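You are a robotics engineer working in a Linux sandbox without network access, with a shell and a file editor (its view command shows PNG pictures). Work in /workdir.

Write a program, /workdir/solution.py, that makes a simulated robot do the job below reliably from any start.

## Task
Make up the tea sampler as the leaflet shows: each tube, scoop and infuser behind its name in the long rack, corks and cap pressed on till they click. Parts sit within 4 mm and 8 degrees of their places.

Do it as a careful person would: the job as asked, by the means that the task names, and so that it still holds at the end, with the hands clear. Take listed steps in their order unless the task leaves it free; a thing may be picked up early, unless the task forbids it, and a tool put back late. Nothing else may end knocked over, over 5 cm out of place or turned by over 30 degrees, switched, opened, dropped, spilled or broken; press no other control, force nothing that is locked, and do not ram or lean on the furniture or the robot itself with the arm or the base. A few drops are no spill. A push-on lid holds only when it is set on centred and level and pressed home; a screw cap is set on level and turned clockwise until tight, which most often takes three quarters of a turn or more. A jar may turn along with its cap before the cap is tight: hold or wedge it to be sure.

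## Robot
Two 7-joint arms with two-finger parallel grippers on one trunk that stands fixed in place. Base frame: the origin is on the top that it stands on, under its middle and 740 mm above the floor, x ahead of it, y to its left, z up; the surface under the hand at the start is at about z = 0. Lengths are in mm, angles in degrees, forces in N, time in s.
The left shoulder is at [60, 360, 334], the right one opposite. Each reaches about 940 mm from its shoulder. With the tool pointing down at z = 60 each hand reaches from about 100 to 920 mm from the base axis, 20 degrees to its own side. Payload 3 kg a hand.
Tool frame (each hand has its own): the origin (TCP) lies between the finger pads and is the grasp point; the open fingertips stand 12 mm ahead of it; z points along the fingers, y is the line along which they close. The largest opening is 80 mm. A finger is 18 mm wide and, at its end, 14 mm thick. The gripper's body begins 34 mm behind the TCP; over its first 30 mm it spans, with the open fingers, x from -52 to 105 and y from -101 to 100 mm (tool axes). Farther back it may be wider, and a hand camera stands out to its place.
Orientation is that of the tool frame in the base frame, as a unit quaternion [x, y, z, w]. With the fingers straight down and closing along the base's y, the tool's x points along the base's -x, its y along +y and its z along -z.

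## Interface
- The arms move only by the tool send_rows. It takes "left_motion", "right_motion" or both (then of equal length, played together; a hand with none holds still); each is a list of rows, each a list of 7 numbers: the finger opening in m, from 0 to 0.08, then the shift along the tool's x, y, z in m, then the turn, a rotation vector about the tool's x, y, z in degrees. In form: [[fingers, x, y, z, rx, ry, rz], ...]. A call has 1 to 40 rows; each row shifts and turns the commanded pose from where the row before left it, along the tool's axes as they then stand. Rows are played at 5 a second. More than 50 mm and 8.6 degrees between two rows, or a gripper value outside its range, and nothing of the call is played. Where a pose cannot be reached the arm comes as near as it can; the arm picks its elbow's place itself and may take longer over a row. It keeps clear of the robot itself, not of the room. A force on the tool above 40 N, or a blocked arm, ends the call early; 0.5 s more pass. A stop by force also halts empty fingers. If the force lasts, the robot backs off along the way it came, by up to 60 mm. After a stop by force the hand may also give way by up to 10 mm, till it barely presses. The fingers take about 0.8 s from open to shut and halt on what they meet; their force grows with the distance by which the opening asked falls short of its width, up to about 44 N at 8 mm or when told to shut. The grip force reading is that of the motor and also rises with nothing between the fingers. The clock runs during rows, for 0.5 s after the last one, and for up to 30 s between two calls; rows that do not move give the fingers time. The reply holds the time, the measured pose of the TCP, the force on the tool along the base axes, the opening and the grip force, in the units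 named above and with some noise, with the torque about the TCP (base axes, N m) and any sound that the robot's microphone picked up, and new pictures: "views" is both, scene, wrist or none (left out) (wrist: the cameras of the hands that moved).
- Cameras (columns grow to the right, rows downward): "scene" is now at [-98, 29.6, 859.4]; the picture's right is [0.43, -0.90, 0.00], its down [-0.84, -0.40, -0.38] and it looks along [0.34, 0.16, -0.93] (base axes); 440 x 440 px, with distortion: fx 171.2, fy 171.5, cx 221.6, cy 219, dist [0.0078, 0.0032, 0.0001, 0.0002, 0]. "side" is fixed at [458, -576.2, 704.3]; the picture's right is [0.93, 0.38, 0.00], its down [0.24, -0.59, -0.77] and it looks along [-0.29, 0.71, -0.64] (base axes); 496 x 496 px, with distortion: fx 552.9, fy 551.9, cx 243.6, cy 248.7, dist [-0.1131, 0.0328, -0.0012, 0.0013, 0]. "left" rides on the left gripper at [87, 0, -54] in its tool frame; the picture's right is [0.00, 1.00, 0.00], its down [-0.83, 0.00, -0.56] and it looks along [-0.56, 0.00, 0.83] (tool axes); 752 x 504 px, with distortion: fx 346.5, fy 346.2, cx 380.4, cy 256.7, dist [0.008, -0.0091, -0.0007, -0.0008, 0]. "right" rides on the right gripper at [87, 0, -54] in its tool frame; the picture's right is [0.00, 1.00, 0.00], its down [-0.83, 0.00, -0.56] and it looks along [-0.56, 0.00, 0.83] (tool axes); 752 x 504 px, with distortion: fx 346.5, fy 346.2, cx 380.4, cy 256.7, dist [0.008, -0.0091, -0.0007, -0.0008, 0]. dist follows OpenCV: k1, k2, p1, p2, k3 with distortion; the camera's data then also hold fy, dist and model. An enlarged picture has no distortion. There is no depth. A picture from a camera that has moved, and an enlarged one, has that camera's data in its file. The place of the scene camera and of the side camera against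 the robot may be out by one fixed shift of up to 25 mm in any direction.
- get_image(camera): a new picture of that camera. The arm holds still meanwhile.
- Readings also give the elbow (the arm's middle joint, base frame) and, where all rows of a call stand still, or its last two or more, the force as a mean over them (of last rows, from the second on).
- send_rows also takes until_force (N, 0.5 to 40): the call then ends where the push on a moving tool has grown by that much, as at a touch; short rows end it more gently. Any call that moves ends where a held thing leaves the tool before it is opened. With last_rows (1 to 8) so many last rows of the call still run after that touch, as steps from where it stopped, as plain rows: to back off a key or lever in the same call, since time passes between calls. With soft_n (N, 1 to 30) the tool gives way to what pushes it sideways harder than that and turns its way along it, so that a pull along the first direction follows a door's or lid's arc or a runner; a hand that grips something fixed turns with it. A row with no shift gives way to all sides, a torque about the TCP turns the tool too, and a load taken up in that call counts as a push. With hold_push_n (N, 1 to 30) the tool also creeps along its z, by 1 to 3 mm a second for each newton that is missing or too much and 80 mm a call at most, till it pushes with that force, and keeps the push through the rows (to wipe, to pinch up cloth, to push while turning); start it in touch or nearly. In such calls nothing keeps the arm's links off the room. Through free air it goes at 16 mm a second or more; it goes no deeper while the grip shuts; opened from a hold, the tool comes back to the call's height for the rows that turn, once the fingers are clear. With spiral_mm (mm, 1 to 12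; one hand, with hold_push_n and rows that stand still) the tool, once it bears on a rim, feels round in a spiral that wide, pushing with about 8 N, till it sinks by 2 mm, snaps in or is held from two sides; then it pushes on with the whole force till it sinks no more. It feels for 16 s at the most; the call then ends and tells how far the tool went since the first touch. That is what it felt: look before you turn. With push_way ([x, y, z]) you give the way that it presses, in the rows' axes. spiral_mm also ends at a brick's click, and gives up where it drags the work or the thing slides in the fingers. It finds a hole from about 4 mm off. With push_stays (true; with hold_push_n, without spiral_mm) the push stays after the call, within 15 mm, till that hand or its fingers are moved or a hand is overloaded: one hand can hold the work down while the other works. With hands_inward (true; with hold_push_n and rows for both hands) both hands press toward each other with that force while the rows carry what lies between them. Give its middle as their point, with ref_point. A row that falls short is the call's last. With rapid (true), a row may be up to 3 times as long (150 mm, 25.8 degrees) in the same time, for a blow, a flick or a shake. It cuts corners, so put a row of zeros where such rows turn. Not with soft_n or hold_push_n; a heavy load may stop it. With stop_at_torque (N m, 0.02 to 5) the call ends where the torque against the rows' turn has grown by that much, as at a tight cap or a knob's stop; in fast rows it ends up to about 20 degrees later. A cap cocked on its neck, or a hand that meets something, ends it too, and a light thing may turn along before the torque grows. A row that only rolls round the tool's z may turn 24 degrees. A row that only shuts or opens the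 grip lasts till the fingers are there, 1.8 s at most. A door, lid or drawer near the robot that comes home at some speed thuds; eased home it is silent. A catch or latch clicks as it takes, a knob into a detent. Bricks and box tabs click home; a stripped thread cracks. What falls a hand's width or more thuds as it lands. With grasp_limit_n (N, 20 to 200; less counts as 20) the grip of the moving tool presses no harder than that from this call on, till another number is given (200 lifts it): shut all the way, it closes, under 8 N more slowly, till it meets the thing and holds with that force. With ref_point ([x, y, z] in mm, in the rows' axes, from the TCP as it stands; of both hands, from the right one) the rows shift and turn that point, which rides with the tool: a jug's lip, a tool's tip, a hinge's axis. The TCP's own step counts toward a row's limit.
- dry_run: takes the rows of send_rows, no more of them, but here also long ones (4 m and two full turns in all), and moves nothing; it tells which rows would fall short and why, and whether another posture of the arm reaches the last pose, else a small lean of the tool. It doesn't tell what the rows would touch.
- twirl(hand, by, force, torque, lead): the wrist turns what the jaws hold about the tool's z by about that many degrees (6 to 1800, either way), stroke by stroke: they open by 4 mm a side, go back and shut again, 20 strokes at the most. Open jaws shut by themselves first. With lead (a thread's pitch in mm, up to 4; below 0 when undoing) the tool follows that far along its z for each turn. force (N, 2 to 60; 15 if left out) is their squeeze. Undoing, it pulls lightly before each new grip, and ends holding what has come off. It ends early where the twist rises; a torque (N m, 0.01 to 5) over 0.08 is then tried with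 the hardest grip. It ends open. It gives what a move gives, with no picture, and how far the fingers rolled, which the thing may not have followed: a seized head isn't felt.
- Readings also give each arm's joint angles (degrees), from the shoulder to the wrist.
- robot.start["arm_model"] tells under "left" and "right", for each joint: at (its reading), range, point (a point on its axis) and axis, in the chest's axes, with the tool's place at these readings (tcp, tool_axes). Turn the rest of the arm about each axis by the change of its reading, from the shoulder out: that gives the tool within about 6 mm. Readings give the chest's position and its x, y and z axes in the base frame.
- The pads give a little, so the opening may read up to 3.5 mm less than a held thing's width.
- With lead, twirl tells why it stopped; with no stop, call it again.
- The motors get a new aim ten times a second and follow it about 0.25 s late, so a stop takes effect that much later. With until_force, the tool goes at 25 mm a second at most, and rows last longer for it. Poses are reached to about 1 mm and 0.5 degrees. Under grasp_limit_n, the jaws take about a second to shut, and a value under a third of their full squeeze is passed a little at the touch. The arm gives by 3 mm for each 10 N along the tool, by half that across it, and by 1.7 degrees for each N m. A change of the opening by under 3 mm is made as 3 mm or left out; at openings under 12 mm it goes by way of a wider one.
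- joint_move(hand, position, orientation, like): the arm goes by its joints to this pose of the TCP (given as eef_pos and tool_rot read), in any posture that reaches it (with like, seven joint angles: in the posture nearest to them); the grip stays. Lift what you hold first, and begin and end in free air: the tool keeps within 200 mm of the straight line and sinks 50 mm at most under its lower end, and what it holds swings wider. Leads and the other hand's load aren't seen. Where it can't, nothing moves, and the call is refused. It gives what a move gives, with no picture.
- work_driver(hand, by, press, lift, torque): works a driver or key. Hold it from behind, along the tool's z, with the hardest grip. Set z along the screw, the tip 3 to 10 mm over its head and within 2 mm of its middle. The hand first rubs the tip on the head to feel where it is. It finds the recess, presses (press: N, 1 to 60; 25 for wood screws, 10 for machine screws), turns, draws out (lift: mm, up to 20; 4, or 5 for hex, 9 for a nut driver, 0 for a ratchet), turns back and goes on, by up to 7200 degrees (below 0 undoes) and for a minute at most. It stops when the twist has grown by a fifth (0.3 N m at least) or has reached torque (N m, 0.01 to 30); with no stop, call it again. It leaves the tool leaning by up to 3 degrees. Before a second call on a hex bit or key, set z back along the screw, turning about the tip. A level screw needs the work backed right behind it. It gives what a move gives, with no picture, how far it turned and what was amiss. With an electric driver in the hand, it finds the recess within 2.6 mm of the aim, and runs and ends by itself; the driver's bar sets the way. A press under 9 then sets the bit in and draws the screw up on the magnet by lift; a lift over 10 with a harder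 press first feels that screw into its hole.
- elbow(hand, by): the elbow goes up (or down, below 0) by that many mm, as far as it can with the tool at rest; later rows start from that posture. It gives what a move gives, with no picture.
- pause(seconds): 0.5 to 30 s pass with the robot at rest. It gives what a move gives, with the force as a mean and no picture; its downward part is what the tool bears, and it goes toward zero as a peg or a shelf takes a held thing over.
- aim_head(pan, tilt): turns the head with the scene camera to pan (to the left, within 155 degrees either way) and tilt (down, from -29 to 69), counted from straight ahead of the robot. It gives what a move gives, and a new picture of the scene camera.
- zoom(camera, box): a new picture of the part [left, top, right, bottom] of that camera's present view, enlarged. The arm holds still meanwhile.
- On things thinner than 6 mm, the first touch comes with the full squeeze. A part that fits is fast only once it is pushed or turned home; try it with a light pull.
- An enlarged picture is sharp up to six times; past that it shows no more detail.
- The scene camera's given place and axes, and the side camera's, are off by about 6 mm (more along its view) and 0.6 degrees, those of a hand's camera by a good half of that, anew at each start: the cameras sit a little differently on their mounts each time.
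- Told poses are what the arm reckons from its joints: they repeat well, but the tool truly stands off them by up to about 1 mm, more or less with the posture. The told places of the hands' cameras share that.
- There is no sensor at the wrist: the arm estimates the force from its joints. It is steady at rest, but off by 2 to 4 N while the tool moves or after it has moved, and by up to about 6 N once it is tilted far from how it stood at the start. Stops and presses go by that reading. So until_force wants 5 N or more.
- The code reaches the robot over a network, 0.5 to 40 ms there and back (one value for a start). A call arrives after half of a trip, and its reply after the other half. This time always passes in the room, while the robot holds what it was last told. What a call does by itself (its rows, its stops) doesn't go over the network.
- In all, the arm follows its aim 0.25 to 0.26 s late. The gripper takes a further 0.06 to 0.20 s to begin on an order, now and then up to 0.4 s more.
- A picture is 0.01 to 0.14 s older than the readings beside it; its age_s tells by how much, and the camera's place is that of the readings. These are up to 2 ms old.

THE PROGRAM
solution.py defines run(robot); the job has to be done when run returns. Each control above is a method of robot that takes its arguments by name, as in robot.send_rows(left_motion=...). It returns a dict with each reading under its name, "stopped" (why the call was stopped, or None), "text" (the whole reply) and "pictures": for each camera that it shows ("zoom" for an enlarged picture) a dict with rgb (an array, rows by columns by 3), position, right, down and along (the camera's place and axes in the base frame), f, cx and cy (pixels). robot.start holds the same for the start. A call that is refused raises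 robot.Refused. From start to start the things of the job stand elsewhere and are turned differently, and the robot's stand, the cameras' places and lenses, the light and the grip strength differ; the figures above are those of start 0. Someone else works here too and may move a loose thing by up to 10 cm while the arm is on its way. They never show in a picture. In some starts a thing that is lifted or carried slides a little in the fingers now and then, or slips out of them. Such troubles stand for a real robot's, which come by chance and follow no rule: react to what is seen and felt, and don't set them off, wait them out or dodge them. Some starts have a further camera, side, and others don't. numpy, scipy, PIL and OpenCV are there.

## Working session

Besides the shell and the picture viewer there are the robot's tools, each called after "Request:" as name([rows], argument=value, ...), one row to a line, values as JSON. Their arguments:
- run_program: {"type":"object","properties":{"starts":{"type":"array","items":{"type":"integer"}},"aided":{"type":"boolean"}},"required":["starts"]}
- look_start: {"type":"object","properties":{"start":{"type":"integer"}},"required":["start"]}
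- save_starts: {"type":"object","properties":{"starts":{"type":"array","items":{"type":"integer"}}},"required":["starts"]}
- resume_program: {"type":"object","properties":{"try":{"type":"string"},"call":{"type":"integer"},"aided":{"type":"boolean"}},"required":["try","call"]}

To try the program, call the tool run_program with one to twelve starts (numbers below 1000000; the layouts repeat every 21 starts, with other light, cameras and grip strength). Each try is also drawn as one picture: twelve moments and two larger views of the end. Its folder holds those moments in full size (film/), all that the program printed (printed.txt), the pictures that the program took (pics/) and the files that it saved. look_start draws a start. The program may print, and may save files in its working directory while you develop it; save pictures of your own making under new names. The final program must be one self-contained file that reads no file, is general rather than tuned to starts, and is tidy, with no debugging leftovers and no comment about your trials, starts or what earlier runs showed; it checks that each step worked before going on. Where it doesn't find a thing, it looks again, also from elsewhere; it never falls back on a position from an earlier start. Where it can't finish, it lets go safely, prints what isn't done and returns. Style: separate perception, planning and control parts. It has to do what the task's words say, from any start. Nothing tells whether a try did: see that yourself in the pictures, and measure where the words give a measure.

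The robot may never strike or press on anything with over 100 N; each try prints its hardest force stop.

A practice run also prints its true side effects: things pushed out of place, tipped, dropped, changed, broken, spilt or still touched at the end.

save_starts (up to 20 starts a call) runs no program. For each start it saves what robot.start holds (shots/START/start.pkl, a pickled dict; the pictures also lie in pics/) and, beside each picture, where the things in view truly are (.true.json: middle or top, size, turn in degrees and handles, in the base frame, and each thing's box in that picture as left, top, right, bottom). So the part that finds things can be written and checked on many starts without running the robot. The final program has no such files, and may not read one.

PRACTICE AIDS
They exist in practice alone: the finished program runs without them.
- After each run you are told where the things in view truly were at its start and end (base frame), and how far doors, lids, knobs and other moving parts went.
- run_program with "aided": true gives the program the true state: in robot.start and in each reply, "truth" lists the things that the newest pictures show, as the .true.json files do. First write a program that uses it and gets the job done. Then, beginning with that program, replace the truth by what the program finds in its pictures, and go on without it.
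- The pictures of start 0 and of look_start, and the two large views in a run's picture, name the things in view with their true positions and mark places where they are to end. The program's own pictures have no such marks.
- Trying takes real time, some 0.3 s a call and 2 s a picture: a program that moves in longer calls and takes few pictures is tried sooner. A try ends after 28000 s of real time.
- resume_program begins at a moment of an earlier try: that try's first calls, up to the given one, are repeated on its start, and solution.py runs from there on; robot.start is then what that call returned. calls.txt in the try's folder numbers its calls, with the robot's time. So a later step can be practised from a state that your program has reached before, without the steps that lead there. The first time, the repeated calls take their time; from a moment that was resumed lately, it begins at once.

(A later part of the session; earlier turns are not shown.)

```bash
cd /workdir; cat dev/src/30_arm.py dev/src/35_route.py dev/src/40_reach.py
```

```text
# ======================================================================== planning: the arms

# The left arm is the mirror image of the right one. Joint angles are the robot's readings.
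SHOULDER = np.array([60.0, -360.0, 334.0])
MIRROR = {"left": np.array([1.0, -1.0, 1.0]), "right": np.ones(3)}
UPPER_ARM, FOREARM, ELBOW_OFFSET, WRIST_OFFSET, WRIST_TO_TCP = 316.0, 384.0, 82.5, 88.0, 207.0
LINKS = [(0, 0, 0), (0, 0, -1), (0, UPPER_ARM, 1), (ELBOW_OFFSET, 0, 1),
         (-ELBOW_OFFSET, FOREARM, -1), (0, 0, 1), (WRIST_OFFSET, 0, 1)]  # offset, length, quarter twists
JOINT_SIGN = np.array([1, 1, 1, -1, 1, -1, 1])
JOINT_ZERO = np.array([0, 0, 0, 0, 0, 180, 0])
JOINT_LOW = np.array([-164.0, -99, -164, 6, -164, -33, -209])
JOINT_HIGH = np.array([164.0, 99, 164, 174, 164, 179, 119])

# Balls (link, x, y, z, radius) that cover an arm; link 7 is the tool.
BALLS = np.array(
    [(0, 0, 0, -170, 56), (0, 0, 0, -130, 56), (0, 0, -20, -85, 56), (0, 0, -50, -45, 56), (0, 0, -74, 0, 56),
     (0, 0, -30, 0, 56), (1, 0, 0, 30, 56), (1, 0, 0, 74, 56), (1, 0, -45, 50, 56), (1, 0, -85, 20, 56),
     (1, 0, -130, 0, 56), (1, 0, -170, 0, 56), (2, 0, 0, -100, 56), (2, 15, 10, -65, 56), (2, 50, 35, -30, 55),
     (2, 82, 56, 0, 56), (2, 82, 20, 0, 56), (3, 0, 0, 20, 56), (3, 0, 0, 56, 56), (3, -45, 35, 35, 55),
     (3, -75, 70, 8, 56), (3, -82, 105, 0, 56), (4, 0, 0, -225, 56), (4, 0, 15, -195, 52), (4, 0, 55, -165, 38),
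     (4, 0, 78, -130, 32), (4, 0, 88, -95, 32), (4, 0, 92, -60, 35), (4, 0, 82, 0, 50), (4, 0, 35, 0, 50),
     (5, 0, 0, 8, 50), (5, 45, 10, 3, 50), (5, 88, -10, 0, 46), (5, 88, 38, 0, 46), (6, 0, 0, 68, 46)]
    + [(7, 0, y, z, 27) for y in (-80, -40, 0, 40, 80) for z in (-56, -88)]
    + [(7, 0, -70, -122, 24), (7, 0, 70, -122, 24), (7, -36, 0, -60, 26), (7, 90, 0, -58, 22), (7, 55, 0, -78, 14),
       (7, 0, -50, -20, 16), (7, 0, 50, -20, 16), (7, 0, -47, 3, 11), (7, 0, 47, 3, 11)], float)
BALL_LINK = BALLS[:, 0].astype(int)
ON_TOOL = BALL_LINK == 7
SELF_PAIRS = np.array([(i, j) for i, a in enumerate(BALL_LINK) for j, b in enumerate(BALL_LINK)
                       if (a <= 1 and b >= 4 and j > 23) or (a in (2, 3) and b == 7) or (a == 4 and b == 7)]).T


def link_frames(hand, joints):
    """Frames (..., 8, 4, 4) of the seven links and the tool."""
    q = np.radians(np.asarray(joints, float) * JOINT_SIGN + JOINT_ZERO)
    frame = np.broadcast_to(np.eye(4), q.shape[:-1] + (4, 4)).copy()
    frame[..., :3, 3] = SHOULDER
    frames = []
    for i, (offset, length, sa) in enumerate(LINKS):
        ca, c, s = 1 - abs(sa), np.cos(q[..., i]), np.sin(q[..., i])
        step = np.zeros_like(frame)
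        step[..., 0, 0], step[..., 0, 1] = c, -s
        step[..., 1, 0], step[..., 1, 1] = s * ca, c * ca
        step[..., 2, 0], step[..., 2, 1] = s * sa, c * sa
        step[..., 1:3, 2] = -sa, ca
        step[..., 3] = offset, -sa * length, ca * length, 1
        frame = frame @ step
        frames.append(frame)
    to_tool = np.diag([-1.0, -MIRROR[hand][1], 1.0, 1.0])
    to_tool[2, 3] = WRIST_TO_TCP
    frames = np.stack(frames + [frame @ to_tool], -3)
    frames[..., :3, :] *= MIRROR[hand][:, None]
    return frames


def tool_pose(hand, joints):
    frame = link_frames(hand, joints)[..., 7, :, :]
    return frame[..., :3, 3], frame[..., :3, :3]


def ball_centres(frames):
    own = frames[..., BALL_LINK, :3, :]
    return (own[..., :3] @ BALLS[:, 1:4, None])[..., 0] + own[..., 3]


def postures(hand, position, axes, step=4.0):
    """All postures within the joint ranges that give this tool pose, by steps of the last joint."""
    flip = MIRROR[hand]
    position, axes = position * flip, axes * flip[:, None] * flip
    q7 = np.radians(np.arange(JOINT_LOW[6] + 1, JOINT_HIGH[6], step))
    x6 = np.outer(-np.cos(q7), axes[:, 0]) + np.outer(np.sin(q7), axes[:, 1])
    z6 = np.cross(axes[:, 2], x6)
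    span = SHOULDER - (position - WRIST_TO_TCP * axes[:, 2] - WRIST_OFFSET * x6)
    d = norm(span)
    back = span / d[:, None]
    upper, fore = np.hypot(UPPER_ARM, ELBOW_OFFSET), np.hypot(FOREARM, ELBOW_OFFSET)
    e1 = z6 - dot(back, z6)[:, None] * back
    with np.errstate(invalid="ignore", divide="ignore"):
        at_shoulder = np.arccos((d * d + upper ** 2 - fore ** 2) / (2 * d * upper)) + np.arctan(ELBOW_OFFSET / UPPER_ARM)
        at_wrist = np.arccos((d * d + fore ** 2 - upper ** 2) / (2 * d * fore)) + np.arctan(ELBOW_OFFSET / FOREARM)
        swivel = np.arccos(-dot(back, z6) / np.tan(at_wrist) / norm(e1))[:, None]
        e1 = e1 / norm(e1)[:, None]
    a, b = at_shoulder[:, None], at_wrist[:, None]
    found = []
    for side in (1, -1):
        out = np.cos(swivel) * e1 + side * np.sin(swivel) * np.cross(back, e1)
        z5 = -np.cos(b) * back - np.sin(b) * out
        z3, x3 = -np.cos(a) * back + np.sin(a) * out, -np.sin(a) * back - np.cos(a) * out
        z4, x5 = np.cross(x3, z3), np.cross(z5, z6)
        q5 = np.arctan2(-dot(x5, z4), dot(x5, np.cross(z5, z4)))
        q6 = (1.5 * np.pi - np.arctan2(dot(x6, z5), dot(x6, x5))) % (2 * np.pi) - np.pi / 2
        for facing in (1, -1):
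            q1 = np.arctan2(facing * z3[:, 1], facing * z3[:, 0])
            q2 = facing * np.arccos(np.clip(z3[:, 2], -1, 1))
            z2 = np.stack([-np.sin(q1), np.cos(q1), 0 * q1], -1)
            q3 = np.arctan2(dot(x3, z2), dot(x3, np.cross(z2, z3)))
            found.append(np.stack([q1, q2, q3, at_shoulder + at_wrist, q5, q6, q7], -1))
    found = np.degrees(np.concatenate(found))
    return found[joint_margin(found) >= 0]


def joint_margin(joints):
    return np.minimum(joints - JOINT_LOW, JOINT_HIGH - joints).min(-1)


def jacobian(hand, frames):
    """Tool speed (m, rad) for each radian of a joint."""
    axis = frames[..., :7, :3, 2] * (JOINT_SIGN * MIRROR[hand][1])[:, None]
    lever = (frames[..., 7:, :3, 3] - frames[..., :7, :3, 3]) / 1000
    return np.concatenate([np.cross(axis, lever), axis], -1).swapaxes(-1, -2)


def least_step(jac, error):
    gram = jac @ jac.swapaxes(-1, -2) + 1e-5 * np.eye(jac.shape[-2])
    return np.degrees(jac.swapaxes(-1, -2) @ np.linalg.solve(gram, error[..., None]))[..., 0]


def follow(hand, joints, position, axes, step=20.0):
    """Postures (steps, n, 7) along a straight line to a pose, as the robot picks them when it plays rows."""
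    joints = np.atleast_2d(joints).astype(float)
    start, start_axes = tool_pose(hand, joints[0])
    turn = turn_of(axes @ start_axes.T)
    count = int(max(norm(position - start) / step, norm(turn) / 6)) + 1
    path = []
    for t in np.linspace(0, 1, count + 1)[1:]:
        aim, aim_axes = start + t * (position - start), turn_by(t * turn) @ start_axes
        for _ in range(2):
            frames = link_frames(hand, joints)
            twist = np.cross(frames[:, 7, :3, :3].swapaxes(1, 2), aim_axes.T).sum(1) / 2
            error = np.concatenate([(aim - frames[:, 7, :3, 3]) / 1000, twist], -1)
            joints = joints + least_step(jacobian(hand, frames), error)
        path.append(joints)


# ======================================================================== planning: postures and routes

@dataclass
class Load:
    """What a hand carries: balls (x, y, z, radius) and its upward axis in the tool frame, and the tilt it bears."""
    balls: np.ndarray
    axis: np.ndarray
    tilt: float


class Space:
    """The room as one arm meets it."""
    WRIST_SLACK = 22.0  # the balls of forearm and hand overlap before the real links touch

    def __init__(self, hand, other_joints, blocks, load=None):
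        self.hand, self.load = hand, load
        self.blocks = blocks
        self.other = ball_centres(link_frames(other_hand(hand), other_joints))

    def clearance(self, joints, hand_too=True):
        """Least gap of each posture to the robot itself and the room; `hand_too` tests the hand against the room."""
        joints = np.atleast_2d(joints)
        frames = link_frames(self.hand, joints)
        centres, radius = ball_centres(frames), BALLS[:, 4]
        i, j = SELF_PAIRS
        slack = self.WRIST_SLACK * (BALL_LINK[i] == 4)
        gap = (norm(centres[:, i] - centres[:, j]) - radius[i] - radius[j] + slack).min(1)
        moving = BALL_LINK >= 2
        centres, radius, on_tool = centres[:, moving], radius[moving], ON_TOOL[moving]
        if self.load and hand_too:
            carried = self.load.balls[:, :3] @ frames[:, 7, :3, :3].swapaxes(1, 2) + frames[:, 7:, :3, 3]
            centres, radius = np.concatenate([centres, carried], 1), np.r_[radius, self.load.balls[:, 3]]
        squares = dot(centres, centres)[..., None] + dot(self.other, self.other) - 2 * centres @ self.other.T
        gap = np.minimum(gap, (np.sqrt(np.maximum(squares, 0)) - radius[:, None] - BALLS[:, 4]).min((1, 2)) - 8)
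        if not hand_too:
            centres, radius = centres[:, ~on_tool], radius[~on_tool]
        for block in ROBOT_BLOCKS + ZONES + self.blocks:
            gap = np.minimum(gap, (block.distance(centres) - radius).min(1))
        return gap

    def comfort(self, path, hand_too=True):
        """For paths (steps, n, 7): 1 far from joint stops, singular postures and obstacles, 0 or less if unusable."""
        flat = path.reshape(-1, 7)
        jac = jacobian(self.hand, link_frames(self.hand, flat)) * np.array([1, 1, 1, 0.3, 0.3, 0.3])[:, None]
        agility = np.sqrt(np.maximum(np.linalg.eigvalsh(jac @ jac.swapaxes(1, 2))[:, 0], 0))
        marks = np.minimum.reduce([(joint_margin(flat) - 1) / 14, (agility - 0.012) / 0.05,
                                   (self.clearance(flat, hand_too) - 5) / 35])
        return np.minimum(marks, 1).reshape(path.shape[:-1]).min(0)

    def tilt(self, joints):
        return np.degrees(np.arccos(np.clip((tool_pose(self.hand, joints)[1] @ self.load.axis)[..., 2], -1, 1)))

    def levelled(self, joints):
        """The nearest posture that holds the load upright."""
        for _ in range(6):
            frames = link_frames(self.hand, joints)
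            twist = np.cross(frames[7, :3, :3] @ self.load.axis, UP)
            joints = joints + least_step(jacobian(self.hand, frames)[3:5], twist[:2])
            joints = np.clip(joints, JOINT_LOW + 3, JOINT_HIGH - 3)
        return joints

    def leg(self, a, b, need, depth=3):
        """Postures that lead from a to b by straight joint moves, or None. `need(joints)` is the gap to keep."""
        line = np.linspace(a, b, int(np.abs(b - a).max() / 2.5) + 3)
        tcp = tool_pose(self.hand, line)[0]
        tipped = self.load and self.tilt(line).max() > self.load.tilt
        swings = (norm(tcp - np.linspace(tcp[0], tcp[-1], len(tcp))).max() > 130
                  or tcp[:, 2].min() < min(tcp[0, 2], tcp[-1, 2]) - 35)
        if not tipped and not swings:
            return [b] if (self.clearance(line) >= need(line)).all() else None
        if depth == 0:
            return None
        middle = self.levelled((a + b) / 2) if tipped else (a + b) / 2
        first = self.leg(a, middle, need, depth - 1)
        second = first and self.leg(middle, b, need, depth - 1)
        return second and first + second

    def route(self, start, goal, rng, detour=False, gap=25.0):
        """Postures that lead from start to goal with a gap to everything, or None. A `detour` is not the direct way."""
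        ends = np.array([start, goal])
        end_gaps = self.clearance(ends) - 3

        def need(line):
            away = np.abs(line[:, None] - ends).max(-1)
            return np.minimum((end_gaps + 0.5 * np.maximum(away - 6, 0)).min(1), gap)

        found = None if detour else self.leg(start, goal, need)
        for count in (150, 600, 1500):
            found = found or self.search(np.concatenate([ends, self.stopovers(ends, count, gap, rng)]), need)
        return found

    def stopovers(self, ends, count, gap, rng):
        """Free postures scattered around the line between two postures, and close around each."""
        t = np.clip(rng.uniform(-0.3, 1.3, (3 * count, 1)), 0, 1)
        spread = rng.uniform(5, 25 + count / 15, (3 * count, 1))
        joints = ends[0] + t * (ends[1] - ends[0]) + spread * rng.normal(size=(3 * count, 7))
        joints = np.clip(joints, JOINT_LOW + 4, JOINT_HIGH - 4)
        if self.load:
            joints = np.array([self.levelled(q) for q in joints])
            joints = joints[self.tilt(joints) < self.load.tilt / 2]
        return joints[self.clearance(joints) > gap + 5][:count]

    def search(self, nodes, need):
        """Shortest route from node 0 to node 1; legs are only tested once a candidate route uses them."""
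        length = norm((nodes[:, None] - nodes) * [1.2, 1.2, 1, 1, 0.6, 0.6, 0.3])
        cost, legs = 20 + length * (1 + length / 200), {(0, 1): None}
        for _ in range(120):
            total, before = dijkstra(cost, indices=0, return_predecessors=True)
            if total[1] > 1e5:
                return None
            chain = [1]
            while chain[0] != 0:
                chain.insert(0, before[chain[0]])
            steps = list(zip(chain, chain[1:]))
            for a, b in steps:
                if (a, b) not in legs:
                    legs[a, b] = self.leg(nodes[a], nodes[b], need)
                if legs[a, b] is None:
                    cost[a, b] = cost[b, a] = 1e6
            if all(legs[step] for step in steps):
                return [q for step in steps for q in legs[step]]
        return None


def other_hand(hand):
    return HANDS[hand == HANDS[0]]


def joint_distance(a, b):
    return norm((a - b) * [1.2, 1.2, 1, 1, 0.7, 0.7, 0.4])


def vantages(space, start, target, distance, slant, yaw):
    """Postures whose camera looks at the target from about that far, `slant` off the vertical, facing about `yaw`."""
    found = []
    for swing in (0, -25, 25, -50, 50, -80, 80, -120, 120, 180):
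        for further in (0, 60):
            axes = tool_axes(yaw + swing, slant - CAMERA_SLANT)
            position = target - axes @ (CAMERA_AXES[:, 2] * (distance + further) + CAMERA_PLACE)
            options = postures(space.hand, position, axes, step=8.0)
            if len(options):
                comfort = space.comfort(options[None])
                marks = np.minimum(comfort, 0.7) - joint_distance(options, start) / 500 - abs(swing) / 100 - further / 200
                best = np.argmax(np.where(comfort > 0.3, marks, -np.inf))
                if comfort[best] > 0.3:
                    found.append((marks[best], options[best]))
    return [joints for _, joints in sorted(found, key=lambda pair: -pair[0])]
```

```bash
cd /workdir; cat dev/src/45_plan.py dev/src/50_rig.py
```

```text
# ======================================================================== planning: carrying a part

PARK = np.array([0.0, -62, 0, 100, 0, 65, 0])  # upright, out of the other arm's way
TRAVEL_HEIGHT = 150.0  # of the lowest point of a hand and its load
LOOK_HEIGHTS = (50.0, 28.0, 10.0)  # from how far over its goal a hand may take its last look
LEANS = (0, 15, -15, 30, -30, 10, -10, 20, -20, 25, -25, 5, -5, 35, -35, 40, -40, 45, -45, 50, -50, 55, -55, 60, -60)
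RIGHTING_LEANS = (60, 75, 90, -75, 50, 70, 80, 45, 55, 65, 85, 40, -70, -80, -90, 100, -100, 110, -110)
TIP_HOLDS = ((0, 0), (4, 3), (8, -3))  # mm back and up: a stopper in a tight spot is taken with the very fingertips
GOOD = 0.5  # a mark that needs no bettering


class Hold:
    """How a hand holds a part that it takes at `place`.

    The lean counts from the vertical or, if the hand is `righting` a part that lies, from the part's axis.
    """

    def __init__(self, hand, kind, place, lean, righting=False, tip=(0, 0)):
        self.hand, self.kind, self.lean, self.righting, self.tip = hand, kind, lean, righting, tip
        self.key = hand, lean, righting, tip
        self.askew = place.lying and not righting
        self.opening = 2 * kind.radius + 11 + 8 * self.askew
        self.fingers = np.concatenate(finger_parts(self.opening))
        self.up = tool_axes(0, lean)[2]
        self.grip = 0.6 * kind.height if self.askew else kind.grip - 12 - (finger_parts(0)[0] @ self.up).min()
        upward = self.axes(place, self.turns(place).flat[0])[2]
        lowest = (place.foot + self.grip * place.axes[:, 2])[2] + (self.fingers @ upward).min()
        self.shift = max(3.5 - lowest, 0) * upward  # of the TCP off the part's axis, to keep the fingers off the table
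        self.shift += np.array([-tip[0] * np.sign(lean), 0, tip[1]]) @ tool_axes(0, lean)

    def turns(self, place):
        """The turns against the part with which the hand may stand at this place, in groups of near ones."""
        if place.lying and self.righting:
            return np.array([[180.0 * (self.lean < 0)]])
        return np.arange(-180.0, 180, 15)[:, None] + [0, 3, -3, 6, -6]

    def axes(self, place, turn):
        return (place.axes if self.righting else turn_z(place.yaw)) @ tool_axes(turn, self.lean)

    def tcp(self, place, axes):
        return place.foot + self.grip * place.axes[:, 2] + axes @ self.shift

    def body(self, tcp, axes):
        """The held part as a block, with the tool at this pose."""
        middle = (self.kind.height / 2 - self.grip) * self.up - self.shift
        return Block(tcp + axes @ middle, (3, 3, self.kind.height / 2 - self.kind.radius + 5),
                     axes @ tool_axes(0, self.lean).T, self.kind.radius - 2)

    def load(self):
        kind = self.kind
        centres = (np.linspace(kind.radius, kind.height - kind.radius, 4) - self.grip)[:, None] * self.up - self.shift
        return Load(np.c_[centres, np.full(4, kind.radius)], self.up, 20.0 if kind is TUBE else 180.0)


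@dataclass
class Stance:
    """How a hand stands at a place, and the posture over it where its travel ends."""
    turn: float
    hover: np.ndarray
    look: float  # from this height it takes its last look and comes straight down
    sight: float  # how much that look shows
    mark: float


@dataclass
class Carry:
    """One hand's way to take a part to `target`."""
    hold: Hold
    target: Place
    pick: Stance
    put: Stance
    merit: float

    @property
    def mark(self):
        return min(self.pick.mark, self.put.mark)


class Planner:
    """Plans how one part gets from where it is to another place, the arms being at `joints`."""

    def __init__(self, scene, part, joints):
        self.scene, self.part, self.joints = scene, part, joints
        self.solids, self.screens = scene.solids(part), scene.screens(part)
        self.known = {}

    def room(self, hold, tcp, axes):
        """For each of these poses 1 if the hand has ample room there, 0 or less if it has none."""
        near = [block for block in self.solids + ROBOT_BLOCKS if block.distance(tcp[0] + 40 * UP) < 160]
        fingers, body = (points @ axes.swapaxes(1, 2) + tcp[:, None] for points in (hold.fingers, HAND_BODY))
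        close = [block for block in near if block.distance(tcp[0]) < 80] + [TOP]
        balls = ZONE_BALLS[:, :3] @ axes.swapaxes(1, 2) + tcp[:, None]
        marks = [np.ones(len(tcp)), (least_distance(fingers, close) - 1.5) / 3.5,
                 (least_distance(body, near + [TOP, self.scene.ground]) - 2.5) / 4.5,
                 *(((zone.distance(balls) - ZONE_BALLS[:, 3]).min(1) + 4) / 14 for zone in ZONES)]
        marks += [(norm(turn_of(axes @ its_axes.T)) + norm(tcp - its_tcp) - 5) / 30
                  for hand, its_tcp, its_axes in self.scene.barred if hand == hold.hand]
        return np.min(marks, 0)

    def sight(self, hold, place, tcp, axes, loaded, look):
        """How much the camera sees, from `look` mm higher, of what the hand is making for."""
        kind, screens = self.part.kind, self.screens
        eye = tcp + look * UP + axes @ CAMERA_PLACE
        if loaded and not place.hole:
            return 1.0
        if loaded:
            host = self.scene.at(place.hole) if kind.plug else None
            screens = self.scene.screens(host or self.part) + [hold.body(tcp + look * UP, axes)]
            kind, place = (host.kind, host.place) if host else (None, place)
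        if kind is TUBE and norm((eye - place.foot)[:2]) < 35:
            return 0.0
        points = (kind.outline((eye - place.foot) @ place.axes).placed(place.foot, place.axes).points if kind
                  else ring(HOLES[place.hole][1], place.depth) + place.foot)[::2]
        local = (points - eye) @ axes @ CAMERA_AXES
        screens = [block for block in screens if block.distance((eye + points[0]) / 2) < 150]
        return np.mean((np.abs(local[:, :2]) < [1.0, 0.66] * local[:, 2:]).all(1) & in_sight(eye, points, screens + [TOP]))

    def stances(self, hold, place, loaded):
        """The usable stances at this place, for taking the part or, if `loaded`, for bringing it."""
        key = hold.key, place, loaded
            self.known[key] = [stance for turns in hold.turns(place) for stance in self.stances_near(hold, place, loaded, turns)]

    def stances_near(self, hold, place, loaded, turns):
        """The stances with the roomiest of these turns."""
        all_axes = np.array([hold.axes(place, turn) for turn in turns])
        tcps = hold.tcp(place, all_axes)
        rooms = self.room(hold, tcps[:1], all_axes[:1])
        if rooms[0] < -3 or not len(postures(hold.hand, tcps[0], all_axes[0])):
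            return []
        if rooms[0] < 1:
            rooms = self.room(hold, tcps, all_axes)
        turn, tcp, axes, room = (values[rooms.argmax()] for values in (turns, tcps, all_axes, rooms))
        space = Space(hold.hand, PARK, self.solids)
        low = postures(hold.hand, tcp, axes) if room > 0 else []
        comfort = space.comfort(low[None], hand_too=False) if len(low) else np.zeros(0)
        low = [low[i] for i in np.argsort(-comfort)[:24] if comfort[i] > 0]
        if not low:
            return []
        looks = np.array(LOOK_HEIGHTS) + place.depth if loaded else np.array(LOOK_HEIGHTS[:1])
        for look in looks:
            sight = self.sight(hold, place, tcp, axes, loaded, look)
            if sight > 0.4:
                break
        near = follow(hold.hand, low, tcp + look * UP, axes, step=40.0)
        marks = np.minimum(space.comfort(np.concatenate([[low], near]), hand_too=False), min(room, 0.2 + 0.8 * sight))
        found = []
        for top, top_axes, leeway in self.ways_up(hold, tcp + look * UP, axes):
            path = follow(hold.hand, near[-1], top, top_axes, step=40.0)
            risen = np.minimum(space.comfort(path, hand_too=False), np.minimum(marks, leeway))
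            found += [Stance(turn, hover, look, sight, mark) for hover, mark in zip(path[-1], risen) if mark > 0]
            if risen.max() >= min(marks.max(), GOOD):
                break
        return found

    def ways_up(self, hold, tcp, axes):
        """Hover poses over this pose, each with a mark for the way there: straight up, or leaning off the near shoulder."""
        balls = hold.load().balls
        away = at_height(tcp - WRIST_TO_TCP * axes[:, 2] - SHOULDER * [1, -np.sign(tcp[1]), 1], 0)
        for tilt in (0, 9, 18, 27)[:3 if hold.kind is TUBE else 4]:
            turn = tilt * np.cross(UP, away / norm(away))
            upward = (turn_by(turn) @ axes)[2]
            lowest = tcp[2] + min((np.r_[HAND_BODY, hold.fingers] @ upward).min(), (balls[:, :3] @ upward - balls[:, 3]).min())
            shares = np.array([0.15, 0.3, 0.5, 0.75, 1.0])
            tcps = tcp + max(TRAVEL_HEIGHT - lowest, 0) * shares[:, None] * UP
            all_axes = turn_by(shares[:, None] * turn) @ axes
            leeway = 1.0
            if tilt:
                carried = least_distance(balls[:, :3] @ all_axes.swapaxes(1, 2) + tcps[:, None], self.solids + ROBOT_BLOCKS)
                leeway = min(self.room(hold, tcps, all_axes).min(), (carried.min() - hold.kind.radius - 3) / 5, 0.6)
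            if leeway > 0:
                yield tcps[-1], all_axes[-1], leeway

    def carry(self, hold, origin, target, floor):
        """The best carry with this hold and a mark over `floor`, or None."""
        ends = {(origin, False): [], (target, True): []}
        for end in sorted(ends, key=lambda end: (hold.key, *end) not in self.known):
            ends[end] = [stance for stance in self.stances(hold, *end) if stance.mark > floor]
            if not ends[end]:
                return None
        picks, puts = ends.values()
        (mark_a, turn_a, hover_a), (mark_b, turn_b, hover_b) = (
            [np.array([getattr(stance, name) for stance in stances]) for name in ("mark", "turn", "hover")]
            for stances in (picks, puts))
        merit = (np.minimum(np.minimum(mark_a[:, None], mark_b), 0.7) + 0.1 * (mark_a[:, None] + mark_b)
                 - joint_distance(hover_a[:, None], hover_b) / 1500 - abs(hold.lean) / 300 - hold.tip[0] / 60
                 - joint_distance(hover_a, self.joints[hold.hand])[:, None] / 2000)
        if self.part.name == "scoop" or hold.askew:
            merit[np.abs(turn_a[:, None] - turn_b) > 3] = -np.inf
        a, b = np.unravel_index(merit.argmax(), merit.shape)
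        return Carry(hold, target, picks[a], puts[b], merit[a, b]) if np.isfinite(merit[a, b]) else None

    def direct(self, origin, target, floor=0.0):
        """The best carry by either hand with a mark over `floor`, or None."""
        best = None
        for holds in self.holds(origin, origin.lying and not target.lying, not target.hole):
            for carry in filter(None, (self.carry(hold, origin, target, floor) for hold in holds)):
                if not best or carry.merit > best.merit:
                    best = carry
            if best and best.mark >= GOOD:
                break
        return best

    def holds(self, place, righting, tips_too):
        """Pairs of holds, one for each hand, the plainest first."""
        for tip in TIP_HOLDS if tips_too and self.part.kind.plug and not place.lying else TIP_HOLDS[:1]:
            for lean in RIGHTING_LEANS if righting else LEANS:
                yield [Hold(hand, self.part.kind, place, lean, righting, tip) for hand in HANDS]

    def ease(self):
        """The mark, up to GOOD, of the best way to take the part where it is."""
        best = 0.0
        for holds in self.holds(self.part.place, False, True):
            best = max([best] + [stance.mark for hold in holds for stance in self.stances(hold, self.part.place, False)])
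            if best >= GOOD:
                return GOOD
        return best

    def stopovers(self, target):
        """Places where the part can be set down to be taken anew, those that both hands reach best first."""
        scene, part = self.scene, self.part
        if part.kind is TUBE:
            places = [scene.seat(hole) for hole in TEAS if hole != target.hole and not scene.at(hole)]
            return sorted(places, key=lambda place: abs(place.foot[1]))[:4]
        if part.kind.plug:
            spots = free_spots(scene, self.solids)[:3]
            if part.place.lying:
                return [Place(spot + part.kind.radius * UP - 15 * turn_z(yaw)[:, 0], yaw, lying=True)
                        for spot in spots for yaw in (0, 90, 180, 270)]
            return [Place(spot) for spot in spots]
        return [replace(part.place, yaw=part.place.yaw + turn) for turn in range(30, 360, 30)]

    def plan(self, target):
        """The carry that takes the part to the target or, if that is much easier, to a stopover; or None."""
        best = self.direct(self.part.place, target)
        to_beat = best.mark + 0.15 if best else 0.0
        for stopover in self.stopovers(target):
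            if to_beat >= GOOD:
                break
            second = self.direct(stopover, target, to_beat)
            first = second and self.direct(self.part.place, stopover, to_beat)
            if first:
                best, to_beat = first, min(first.mark, second.mark) + 0.1
        return best


def free_spots(scene, solids):
    """Spots on the bare table before the robot, well apart, those with most room around them first."""
    grid = grid_of(np.array([[180.0, -260], [480, 260]]), 10.0)
    spots = np.concatenate([grid, np.full(grid.shape[:2] + (1,), 30.0)], -1)
    room = np.min([block.distance(spots) for block in solids if block is not TOP] + [scene.ground.distance(spots) + 15], 0)
    score = np.where(room > 40, np.minimum(room, 110) - np.abs(grid[..., 1]) / 10, 0)
    return [at_height(grid[cell], 0) for cell in peaks(score, grid, 0, 50)]


def early_carry(scene, stopper, joints):
    """The carry that brings a stopper into the open, if the filled rack would make it harder to take; else None."""
    filled = copy.copy(scene)
    filled.parts = [Part(part.name, scene.seat(part.name)) if part.kind is TUBE or (stopper.name == "cap" and not part.kind.plug)
                    else part for part in scene.parts]
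    late = Planner(filled, stopper, joints).ease()
    if late >= GOOD:
        return None
    planner = Planner(scene, stopper, joints)
    return next(filter(None, (planner.direct(stopper.place, place, late + 0.05) for place in planner.stopovers(None))), None)


# ======================================================================== control

class Setback(Exception):
    """A step did not work out; the job looks again and tries anew."""


class Rethink(Setback):
    """A plan turned out not to fit, with nothing disturbed; the job plans anew."""


class Rig:
    """The robot's controls in terms of poses in the base frame, with its latest readings."""

    def __init__(self, robot):
        self.robot, self.reading = robot, robot.start
        self.aim = {hand: self.pose(hand) for hand in HANDS}  # the commanded pose, from which rows go on
        self.opening = {hand: min(self.width(hand), 80.0) for hand in HANDS}
        self.mount = {hand: np.zeros(6) for hand in HANDS}
        self.fault = None  # why the last rows did not get to their end

    def pose(self, hand):
        return (np.array(self.reading[f"{hand}_eef_pos"], float),
                Rotation.from_quat(self.reading[f"{hand}_tool_rot"]).as_matrix())

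    def joints(self, hand):
        return np.array(self.reading[f"{hand}_joint angles"], float)

    def force(self, hand):
        return np.array(self.reading.get(f"{hand}_mean force", self.reading[f"{hand}_ft_force"]), float)

    def width(self, hand):
        return self.reading[f"{hand}_width"]

    def heard(self, *sounds):
        return any(sound in str(self.reading.get("heard")) for sound in sounds)

    def rows(self, hand, position, axes, step, most=40):
        """The rows of a straight move from the commanded pose."""
        start, start_axes = self.aim[hand]
        turn = turn_of(start_axes.T @ axes)
        count = min(int(max(norm(position - start) / step, norm(turn) / 7)) + 1, most)
        shifts = [(position - start) @ start_axes @ turn_by(turn * i / count) / 1000 for i in range(count)]
        return [[self.opening[hand] / 1000, *(np.r_[shift, turn] / count).tolist()] for shift in shifts]

    def reaches(self, hand, position, axes):
        """Whether the robot would make this straight move in full."""
        return "fall short" not in self.robot.dry_run(**{f"{hand}_motion": self.rows(hand, position, axes, 10.0)})["text"]

    def line(self, hand, position=None, axes=None, opening=None, step=40.0, rest=0, **options):
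        """Moves the TCP straight to a pose, `step` mm a row, and rests for some rows. False if it didn't get there."""
        start, start_axes = self.aim[hand]
        position, axes = start if position is None else position, start_axes if axes is None else axes
        if opening is not None:
            self.opening[hand] = opening
        motion = self.rows(hand, position, axes, step, 40 - rest) + [[self.opening[hand] / 1000] + [0.0] * 6] * rest
        self.reading = self.robot.send_rows(**{f"{hand}_motion": motion}, **options)
        self.fault = self.reading["stopped"] or ("out of reach" if "out of reach" in self.reading["text"] else None)
        if not self.fault:
            self.aim[hand] = position, axes
        elif "row's line" in self.fault:
            share = (self.pose(hand)[0] - start) @ (position - start) / max(norm(position - start) ** 2, 1e-6)
            self.aim[hand] = start + share * (position - start), start_axes @ turn_by(share * turn_of(start_axes.T @ axes))
        else:
            self.aim[hand] = self.pose(hand)
        return not self.fault

    def look(self, hand, position=None, **options):
        """The hand camera's view, taken at rest after a straight move to `position`, if one is given."""
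        if not self.line(hand, position, rest=1, views="wrist", **options):
            raise Setback(self.fault)
        return View(self.reading["pictures"][hand], self.pose(hand)[0], self.width(hand), self.mount[hand])

    def swing(self, hand, joints):
        """Goes to a posture by a joint move. False if the robot refused it or chose another posture."""
        position, axes = tool_pose(hand, joints)
        try:
            self.reading = self.robot.joint_move(hand=hand, position=position.tolist(), like=joints.tolist(),
                                                 orientation=Rotation.from_matrix(axes).as_quat().tolist())
        except self.robot.Refused:
            return False
        if self.reading["stopped"]:
            self.aim[hand] = self.pose(hand)
            raise Setback(self.reading["stopped"])
        self.aim[hand] = position, axes
        return np.abs(self.joints(hand) - joints).max() < 20
```

```bash
cd /workdir; cat dev/src/60_skills.py dev/src/70_job.py dev/log.py dev/build.sh
```

```text
TOUCH = 7.0  # N: a guarded move ends at this push
GIVE = np.array([0.15, 0.15, 0.3])  # mm that the arm yields to each N, along the tool's axes
# Where a hole is felt for, one after the other: along and across the jaws.
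FEEL = [(0, 0), (1.7, 0), (-1.7, 0), (0.8, 1.6), (-0.8, -1.6), (-0.8, 1.6), (0.8, -1.6), (3.4, 0), (-3.4, 0),
        (2.6, 1.7), (-2.6, -1.7), (-2.6, 1.7), (2.6, -1.7), (0, 3.2), (0, -3.2), (5.1, 0), (-5.1, 0)]


class Worker:
    """Moves the arms about the scene, and takes and sets parts."""

    def __init__(self, rig, scene):
        self.rig, self.scene = rig, scene
        self.rng = np.random.default_rng(0)
        self.held = None  # the part in a hand, how it is held, and the stance in which it was taken

    # ------------------------------------------------------------ travelling and looking

    def space(self, hand, load=None):
        return Space(hand, self.rig.joints(other_hand(hand)), self.scene.airspace(), load)

    def travel(self, hand, goals, load=None):
        """Goes to the first of these postures to which a way is found."""
        for attempt, goal in enumerate((goals * 5)[:5]):
            path = self.space(hand, load).route(self.rig.joints(hand), goal, self.rng, attempt >= 2, 25.0 - 3 * attempt)
            note("route", hand, path and len(path))
            if path and all(self.rig.swing(hand, joints) for joints in path):
                return
        raise Setback(f"no way found for the {hand} arm")

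    def park(self, hand):
        if np.abs(self.rig.joints(hand) - PARK).max() > 15:
            self.travel(hand, [PARK])

    def look_at(self, hand, target, distance, slant, yaw):
        """A list of the view of this target, empty if the hand gets to no such vantage."""
        self.park(other_hand(hand))
        goals = vantages(self.space(hand), self.rig.joints(hand), target, distance, slant, yaw)
        if not goals:
            return []
        self.travel(hand, goals)
        return [self.rig.look(hand, opening=80.0)]

    def sight_part(self, part, view, reach, screens):
        """Corrects the part's place by this view. False if it doesn't show there."""
        place, support = locate([view], part.kind, part.place, screens, reach)
        note("see", part.name, (place.foot - part.place.foot).round(1), round(support, 2))
        if support > 0.45:
            part.place = replace(place, foot=at_height(place.foot, part.place.foot[2]))
        return support > 0.45

    def sight_target(self, part, target, view, reach, screens):
        """The target as this view shows it, or None."""
        scene, host = self.scene, self.scene.at(target.hole)
        if part.kind.plug:
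            seen = self.sight_part(host, view, reach, screens + scene.screens(host))
            return replace(target, foot=at_height(host.place.foot, target.foot[2])) if seen else None
        pose, support = locate_rack([view], scene, target.hole, screens + scene.screens(part))
        before = scene.seat(target.hole).foot
        if support > 0.45:
            scene.move_rack(pose)
        note("rack", (scene.seat(target.hole).foot - before).round(1), round(support, 2))
        return scene.seat(target.hole) if support > 0.45 else None

    # ------------------------------------------------------------ taking

    def holds(self, hold):
        slack = 8.0 if hold.askew else 2.0
        return -slack - 3 < self.rig.width(hold.hand) - 2 * hold.kind.radius < slack

    def check_hold(self, hold):
        if not self.holds(hold):
            raise Setback("the part is not in the fingers")

    def move(self, hand, position=None, axes=None, **options):
        if not self.rig.line(hand, position, axes, **options):
            raise Setback(self.rig.fault)

    def check_reach(self, hand, tcp, axes):
        if not self.rig.reaches(hand, tcp, axes):
            self.scene.barred.append((hand, tcp, axes))
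            raise Rethink("out of reach")

    def rise(self, hand, stance, tcp, axes):
        """From the place straight up, and on to the stance's hover."""
        self.move(hand, tcp + stance.look * UP, axes, step=15.0)
        self.move(hand, *tool_pose(hand, stance.hover), step=25.0)

    def check_lie(self, stopper, views, screens):
        """Takes note if a stopper stands or lies otherwise than was thought."""
        before = locate(views, stopper.kind, stopper.place, screens, 2.0)[1]
        if before < 0.7:
            place, support = settle_stopper(views, stopper.kind, stopper.middle, screens)
            note("lie", round(before, 2), round(support, 2), place)
            if support > max(before + 0.1, 0.55):
                stopper.place = place
                raise Rethink(f"the {stopper.name} lies otherwise")

    def take(self, part, hold, stance):
        rig, hand, screens = self.rig, hold.hand, self.scene.screens(part)
        self.travel(hand, [stance.hover])
        views = [rig.look(hand, opening=hold.opening)]
        self.sight_part(part, views[0], 6.0, screens)
        axes = hold.axes(part.place, stance.turn)
        near = hold.tcp(part.place, axes) + stance.look * UP
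        self.check_reach(hand, near, axes)
        views.append(rig.look(hand, near, axes=axes, step=20.0))
        seen = self.sight_part(part, views[1], 3.5, screens)
        if part.kind.plug and stance.sight > 0.4:
            self.check_lie(part, views, screens)
        if not seen and stance.sight > 0.4:
            raise Setback(f"the {part.name} is not where it was")
        axes = hold.axes(part.place, stance.turn)
        tcp = hold.tcp(part.place, axes)
        self.move(hand, tcp + 32 * UP, axes, step=12.0)
        self.check_reach(hand, tcp, axes)
        self.move(hand, tcp, step=5.0, until_force=TOUCH)
        self.move(hand, opening=0.0, rest=1)
        note("grip", rig.width(hand), (rig.pose(hand)[0] - tcp).round(1), rig.force(hand), rig.reading[f"{hand}_finger_force"])
        self.check_hold(hold)
        self.held = part, hold, stance
        self.rise(hand, stance, tcp, axes)
        self.check_hold(hold)

    # ------------------------------------------------------------ setting

    def bring(self, part, hold, stance, target):
        """Carries the held part over the target and lines it up. Gives the target as it was seen."""
        rig, hand = self.rig, hold.hand
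        self.travel(hand, [stance.hover], hold.load())
        self.check_hold(hold)
        for last in (False, True):
            axes = hold.axes(target, stance.turn)
            if last:
                self.check_reach(hand, hold.tcp(target, axes), axes)
                self.move(hand, hold.tcp(target, axes) + stance.look * UP, axes, step=20.0)
            if target.hole and (last or norm(rig.pose(hand)[0] - hold.tcp(target, axes) - stance.look * UP) > 20):
                view = rig.look(hand)
                seen = self.sight_target(part, target, view, 5.0, [hold.body(view.tcp, view.tool_axes)])
                if last and not seen and stance.sight > 0.4:
                    raise Setback(f"the place for the {part.name} is not where it was")
                target = seen or target
        self.check_hold(hold)
        return target

    def feel_in(self, hold, target, tcp, axes):
        """Lowers the held part till it is well under the target's rim, feeling about for the hole if it lands on it."""
        rig, hand = self.rig, hold.hand
        aside = np.array([np.cross(axes[:, 1], UP), axes[:, 1]])
        above = min(rig.pose(hand)[0][2] - tcp[2], target.depth + 16)
        for offset in FEEL:
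            spot = tcp + offset @ aside
            self.move(hand, spot + above * UP, axes, step=12.0)
            rig.line(hand, spot + 0.5 * UP, step=3.0, until_force=TOUCH)
            self.check_hold(hold)
            height = rig.pose(hand)[0][2] - tcp[2]
            note("feel", offset, (rig.pose(hand)[0] - tcp).round(1), rig.force(hand))
            if height < 0.6 * target.depth or not target.depth:
                return spot
            above = height + 6
            self.move(hand, spot + above * UP)
        raise Setback("the part doesn't go in")

    def press(self, hand, home, axes):
        """Pushes down towards the pose `home`, ever harder, till a click is heard. False if none comes."""
        give, clicked = axes @ (GIVE * axes[2]), False
        for force in range(10, 39, 4):
            free = self.rig.line(hand, home - force * give, step=1.5, rest=1)
            clicked = self.rig.heard("snap", "click")
            note("press", force, (self.rig.pose(hand)[0] - home).round(1), self.rig.force(hand), self.rig.reading.get("heard"))
            if clicked or not free or self.rig.pose(hand)[0][2] < home[2] - 4:
                break
        self.move(hand, at_height(home, self.rig.pose(hand)[0][2]), axes)
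        return clicked

    def press_from_above(self, hold, target, axes):
        """Presses a stopper that sits loosely in its place with the shut fingertips."""
        hand, tip = hold.hand, finger_parts(0)[0] * [1, 0, 1] @ axes.T
        home = target.foot + hold.kind.height * UP - tip[tip[:, 2] < tip[:, 2].min() + 1].mean(0)
        self.move(hand, at_height(self.rig.aim[hand][0], home[2] + 16), step=12.0)
        self.move(hand, home + 16 * UP, opening=0.0, rest=5)
        self.rig.line(hand, home, step=2.0, until_force=TOUCH)
        return self.rig.pose(hand)[0][2] < home[2] + 6 and self.press(hand, home, axes)

    def set_down(self, part, hold, stance, target):
        rig, hand = self.rig, hold.hand
        target = self.bring(part, hold, stance, target)
        axes = hold.axes(target, stance.turn)
        tcp = self.feel_in(hold, target, hold.tcp(target, axes), axes)
        loose = bool(part.kind.plug and target.hole) and not (rig.heard("snap", "click") or self.press(hand, tcp, axes))
        self.move(hand, opening=hold.opening, rest=2)
        part.place, self.held = target, None
        loose = loose and not self.press_from_above(hold, target, axes)
        self.rise(hand, stance, tcp, axes)
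        self.sight_part(part, rig.look(hand), 3.5, self.scene.screens(part))
        if loose:
            raise Setback(f"the {part.name} didn't click")

    def withdraw(self, hand):
        """Lifts a hand straight up till it is over all that stands on the table."""
        tcp, axes = self.rig.aim[hand]
        lowest = tcp[2] + (np.r_[HAND_BODY, np.concatenate(finger_parts(80))] @ axes[2]).min()
        if self.held and self.held[1].hand == hand:
            lowest = min(lowest, tcp[2] - self.held[1].grip)
        if lowest < TRAVEL_HEIGHT - 5:
            self.rig.line(hand, tcp + (TRAVEL_HEIGHT - lowest) * UP, step=15.0)

    def clear_hands(self):
        """After a setback: what a hand still holds goes back to where it came from, and the hands go up."""
        rig = self.rig
        if self.held:
            part, hold, stance = self.held
            if self.holds(hold):
                self.withdraw(hold.hand)
                return self.set_down(part, hold, stance, part.place)
            self.held = None
        for hand in HANDS:
            if rig.opening[hand] == 0:
                rig.line(hand, opening=rig.width(hand) + 11, rest=3)
            self.withdraw(hand)

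    def carry(self, part, carry):
        self.park(other_hand(carry.hold.hand))
        self.take(part, carry.hold, carry.pick)
        self.set_down(part, carry.hold, carry.put, carry.target)


# ======================================================================== the job

SURVEY = {"left": (600, 350, 100), "right": (-400, -180, 40)}  # where across the table each hand looks


class Job:
    def __init__(self, robot):
        self.rig, self.scene = Rig(robot), Scene()
        self.worker = Worker(self.rig, self.scene)

    def survey(self, slant=6, yaw=0):
        return {hand: [view for y in places for view in self.worker.look_at(hand, np.array([300.0, y, 0]), 500, slant, yaw)]
                for hand, places in SURVEY.items()}

    def prepare(self):
        rig, scene, worker = self.rig, self.scene, self.worker
        for hand in HANDS:
            x, y, _ = rig.pose(hand)[0]
            rig.line(hand, np.array([min(x, 500), y, 380]))
        wide = self.survey()
        views = wide["left"] + wide["right"]
        pose, close = find_rack(views), []
        for hand in reversed(HANDS):
            own = [view for slant, yaw in ((30, 90), (10, 0), (30, -90))
                   for view in worker.look_at(hand, at_height(pose, RACK_TOP), 280, slant, yaw)]
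            fit = calibrate(own + wide[hand][1:], pose)
            note("calibrated", fit.values[:9].round(2).tolist(), round(fit.support, 2))
            rig.mount[hand], pose, close = fit.values[:6], fit.values[6:9], close + own
            for view in wide[hand]:
                view.set_mount(rig.mount[hand])
        scene.rack, _ = right_way_round(close, pose)
        scene.ground = Ground(views)
        scene.leaflets = find_leaflets(scene.ground)
        read_stands(views, scene)
        read_stoppers(views, scene)
        scene.ground.leave_out(scene.solids()[2:] + ROBOT_BLOCKS)
        note("parts", len(scene.parts))

    def planner(self, part):
        return Planner(self.scene, part, {hand: self.rig.joints(hand) for hand in HANDS})

    def deliver(self, part, hole):
        while part.place.hole != hole:
            carry = self.planner(part).plan(self.scene.seat(hole, part.name if part.kind.plug else None))
            if not carry:
                raise Setback(f"no way to bring the {part.name}")
            note("CARRY", part.name, part.place.foot.round(), "to", carry.target.hole, carry.hold.key, carry.pick.turn, carry.put.turn, round(carry.mark, 2), round(carry.pick.sight, 2), round(carry.put.sight, 2))
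            self.worker.carry(part, carry)

    def next_cork(self):
        scene = self.scene
        corks = [cork for cork in scene.named("cork") if not cork.place.hole]
        holes = [tea for tea in TEAS if not scene.at(tea, stopper=True)]
        cost = np.array([[norm(cork.middle - scene.seat(hole).foot) ** 2 for hole in holes] for cork in corks])
        i, j = min(zip(*linear_sum_assignment(cost)), key=lambda pair: pair[1])
        return corks[i], holes[j]

    def make_room(self, stopper):
        carry = early_carry(self.scene, stopper, {hand: self.rig.joints(hand) for hand in HANDS})
        if carry:
            note("EARLY", stopper.name, stopper.place.foot.round(), carry.hold.key, carry.pick.turn, round(carry.mark, 2), round(carry.pick.sight, 2))
            self.worker.carry(stopper, carry)

    def step(self, step):
        if step == "room":
            for stopper in [part for part in self.scene.parts if part.kind.plug]:
                self.make_room(stopper)
        else:
            self.deliver(*(self.next_cork() if step == "cork" else (self.scene.named(step)[0], step.replace("cap", "infuser"))))

    def run(self):
        self.prepare()
        for step in ("room",) + TEAS + ("cork",) * 8 + ("scoop", "infuser", "cap"):
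            tries = 0
            while tries < 3:
                try:
                    self.step(step)
                    break
                except Setback as setback:
                    print("SETBACK", step, round(self.rig.reading["time_s"]), str(setback)[:50])
                    note("SETBACK", step, setback)
                    tries += 0.3 if isinstance(setback, Rethink) else 1
                    try:
                        self.worker.clear_hands()
                        if not isinstance(setback, Rethink):
                            read_stoppers(sum(self.survey().values(), []), self.scene)
                    except Setback as setback:
                        print("GAVE UP", setback)
                        return
            else:
                print("FAILED", step)
                return
        for hand in HANDS:
            self.worker.park(hand)
        print("done")


def run(robot):
    Job(robot).run()


# ---- development logging
import pickle as _pk, time as _tm, os as _os
class _Spy:
    def __init__(s, robot):
        s._r = robot; s.Refused = robot.Refused; s.start = robot.start; s.log = []
        s._keep('start', {}, robot.start)
    def _keep(s, name, k, r):
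        d = {a: b for a, b in r.items() if a != 'pictures'}
        d['pics'] = {c: {a: b for a, b in p.items() if a != 'rgb'} for c, p in r.get('pictures', {}).items()}
        s.log.append((name, k, d, getattr(s, 'tag', None)))
    def __getattr__(s, name):
        if name.startswith('_') or name == 'tag': raise AttributeError(name)
        f = getattr(s._r, name)
        def call(**k):
            try: r = f(**k)
            except s.Refused as e:
                note('REFUSED', name, e); s.log.append((name, k, {'refused': str(e), 'pics': {}}, None)); raise
            s._keep(name, k, r)
            if r.get('stopped') and 'as was asked' not in r['stopped']: note('STOPPED', name, r['stopped'][:120])
            if r.get('heard') and r['heard'] != 'snap': note('HEARD', r['heard'])
            if 'out of reach' in r['text'] or 'fall short' in r['text']: note('SHORT', [l[:200] for l in r['text'].split('\n') if 'short' in l])
            if name == 'joint_move' and np.abs(np.array(r[k['hand'] + '_joint angles']) - k['like']).max() > 15: note('POSTURE', np.round(k['like']), np.round(r[k['hand'] + '_joint angles']))
            return r
        return call
_notes = []; _spy = []
def note(*a):
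    _notes.append('%d %s' % (len(_spy[0].log) - 1, ' '.join(str(x) for x in a))); open('notes.txt', 'a').write(_notes[-1] + '\n')
_run = run
def run(robot):
    np.set_printoptions(suppress=True, linewidth=200); spy = _Spy(robot); _spy[:] = [spy]; t = _tm.time(); c = _tm.process_time()
    try: _run(spy)
    finally:
        _pk.dump(spy.log, open('log.pkl', 'wb')); note('real', round(_tm.time() - t), 'cpu', round(_tm.process_time() - c))
#!/bin/bash
cd /workdir && cat dev/src/*.py dev/log.py > solution.py && python3 -m pyflakes solution.py 2>/dev/null; python3 -c "import ast;ast.parse(open('/workdir/solution.py').read())"
```

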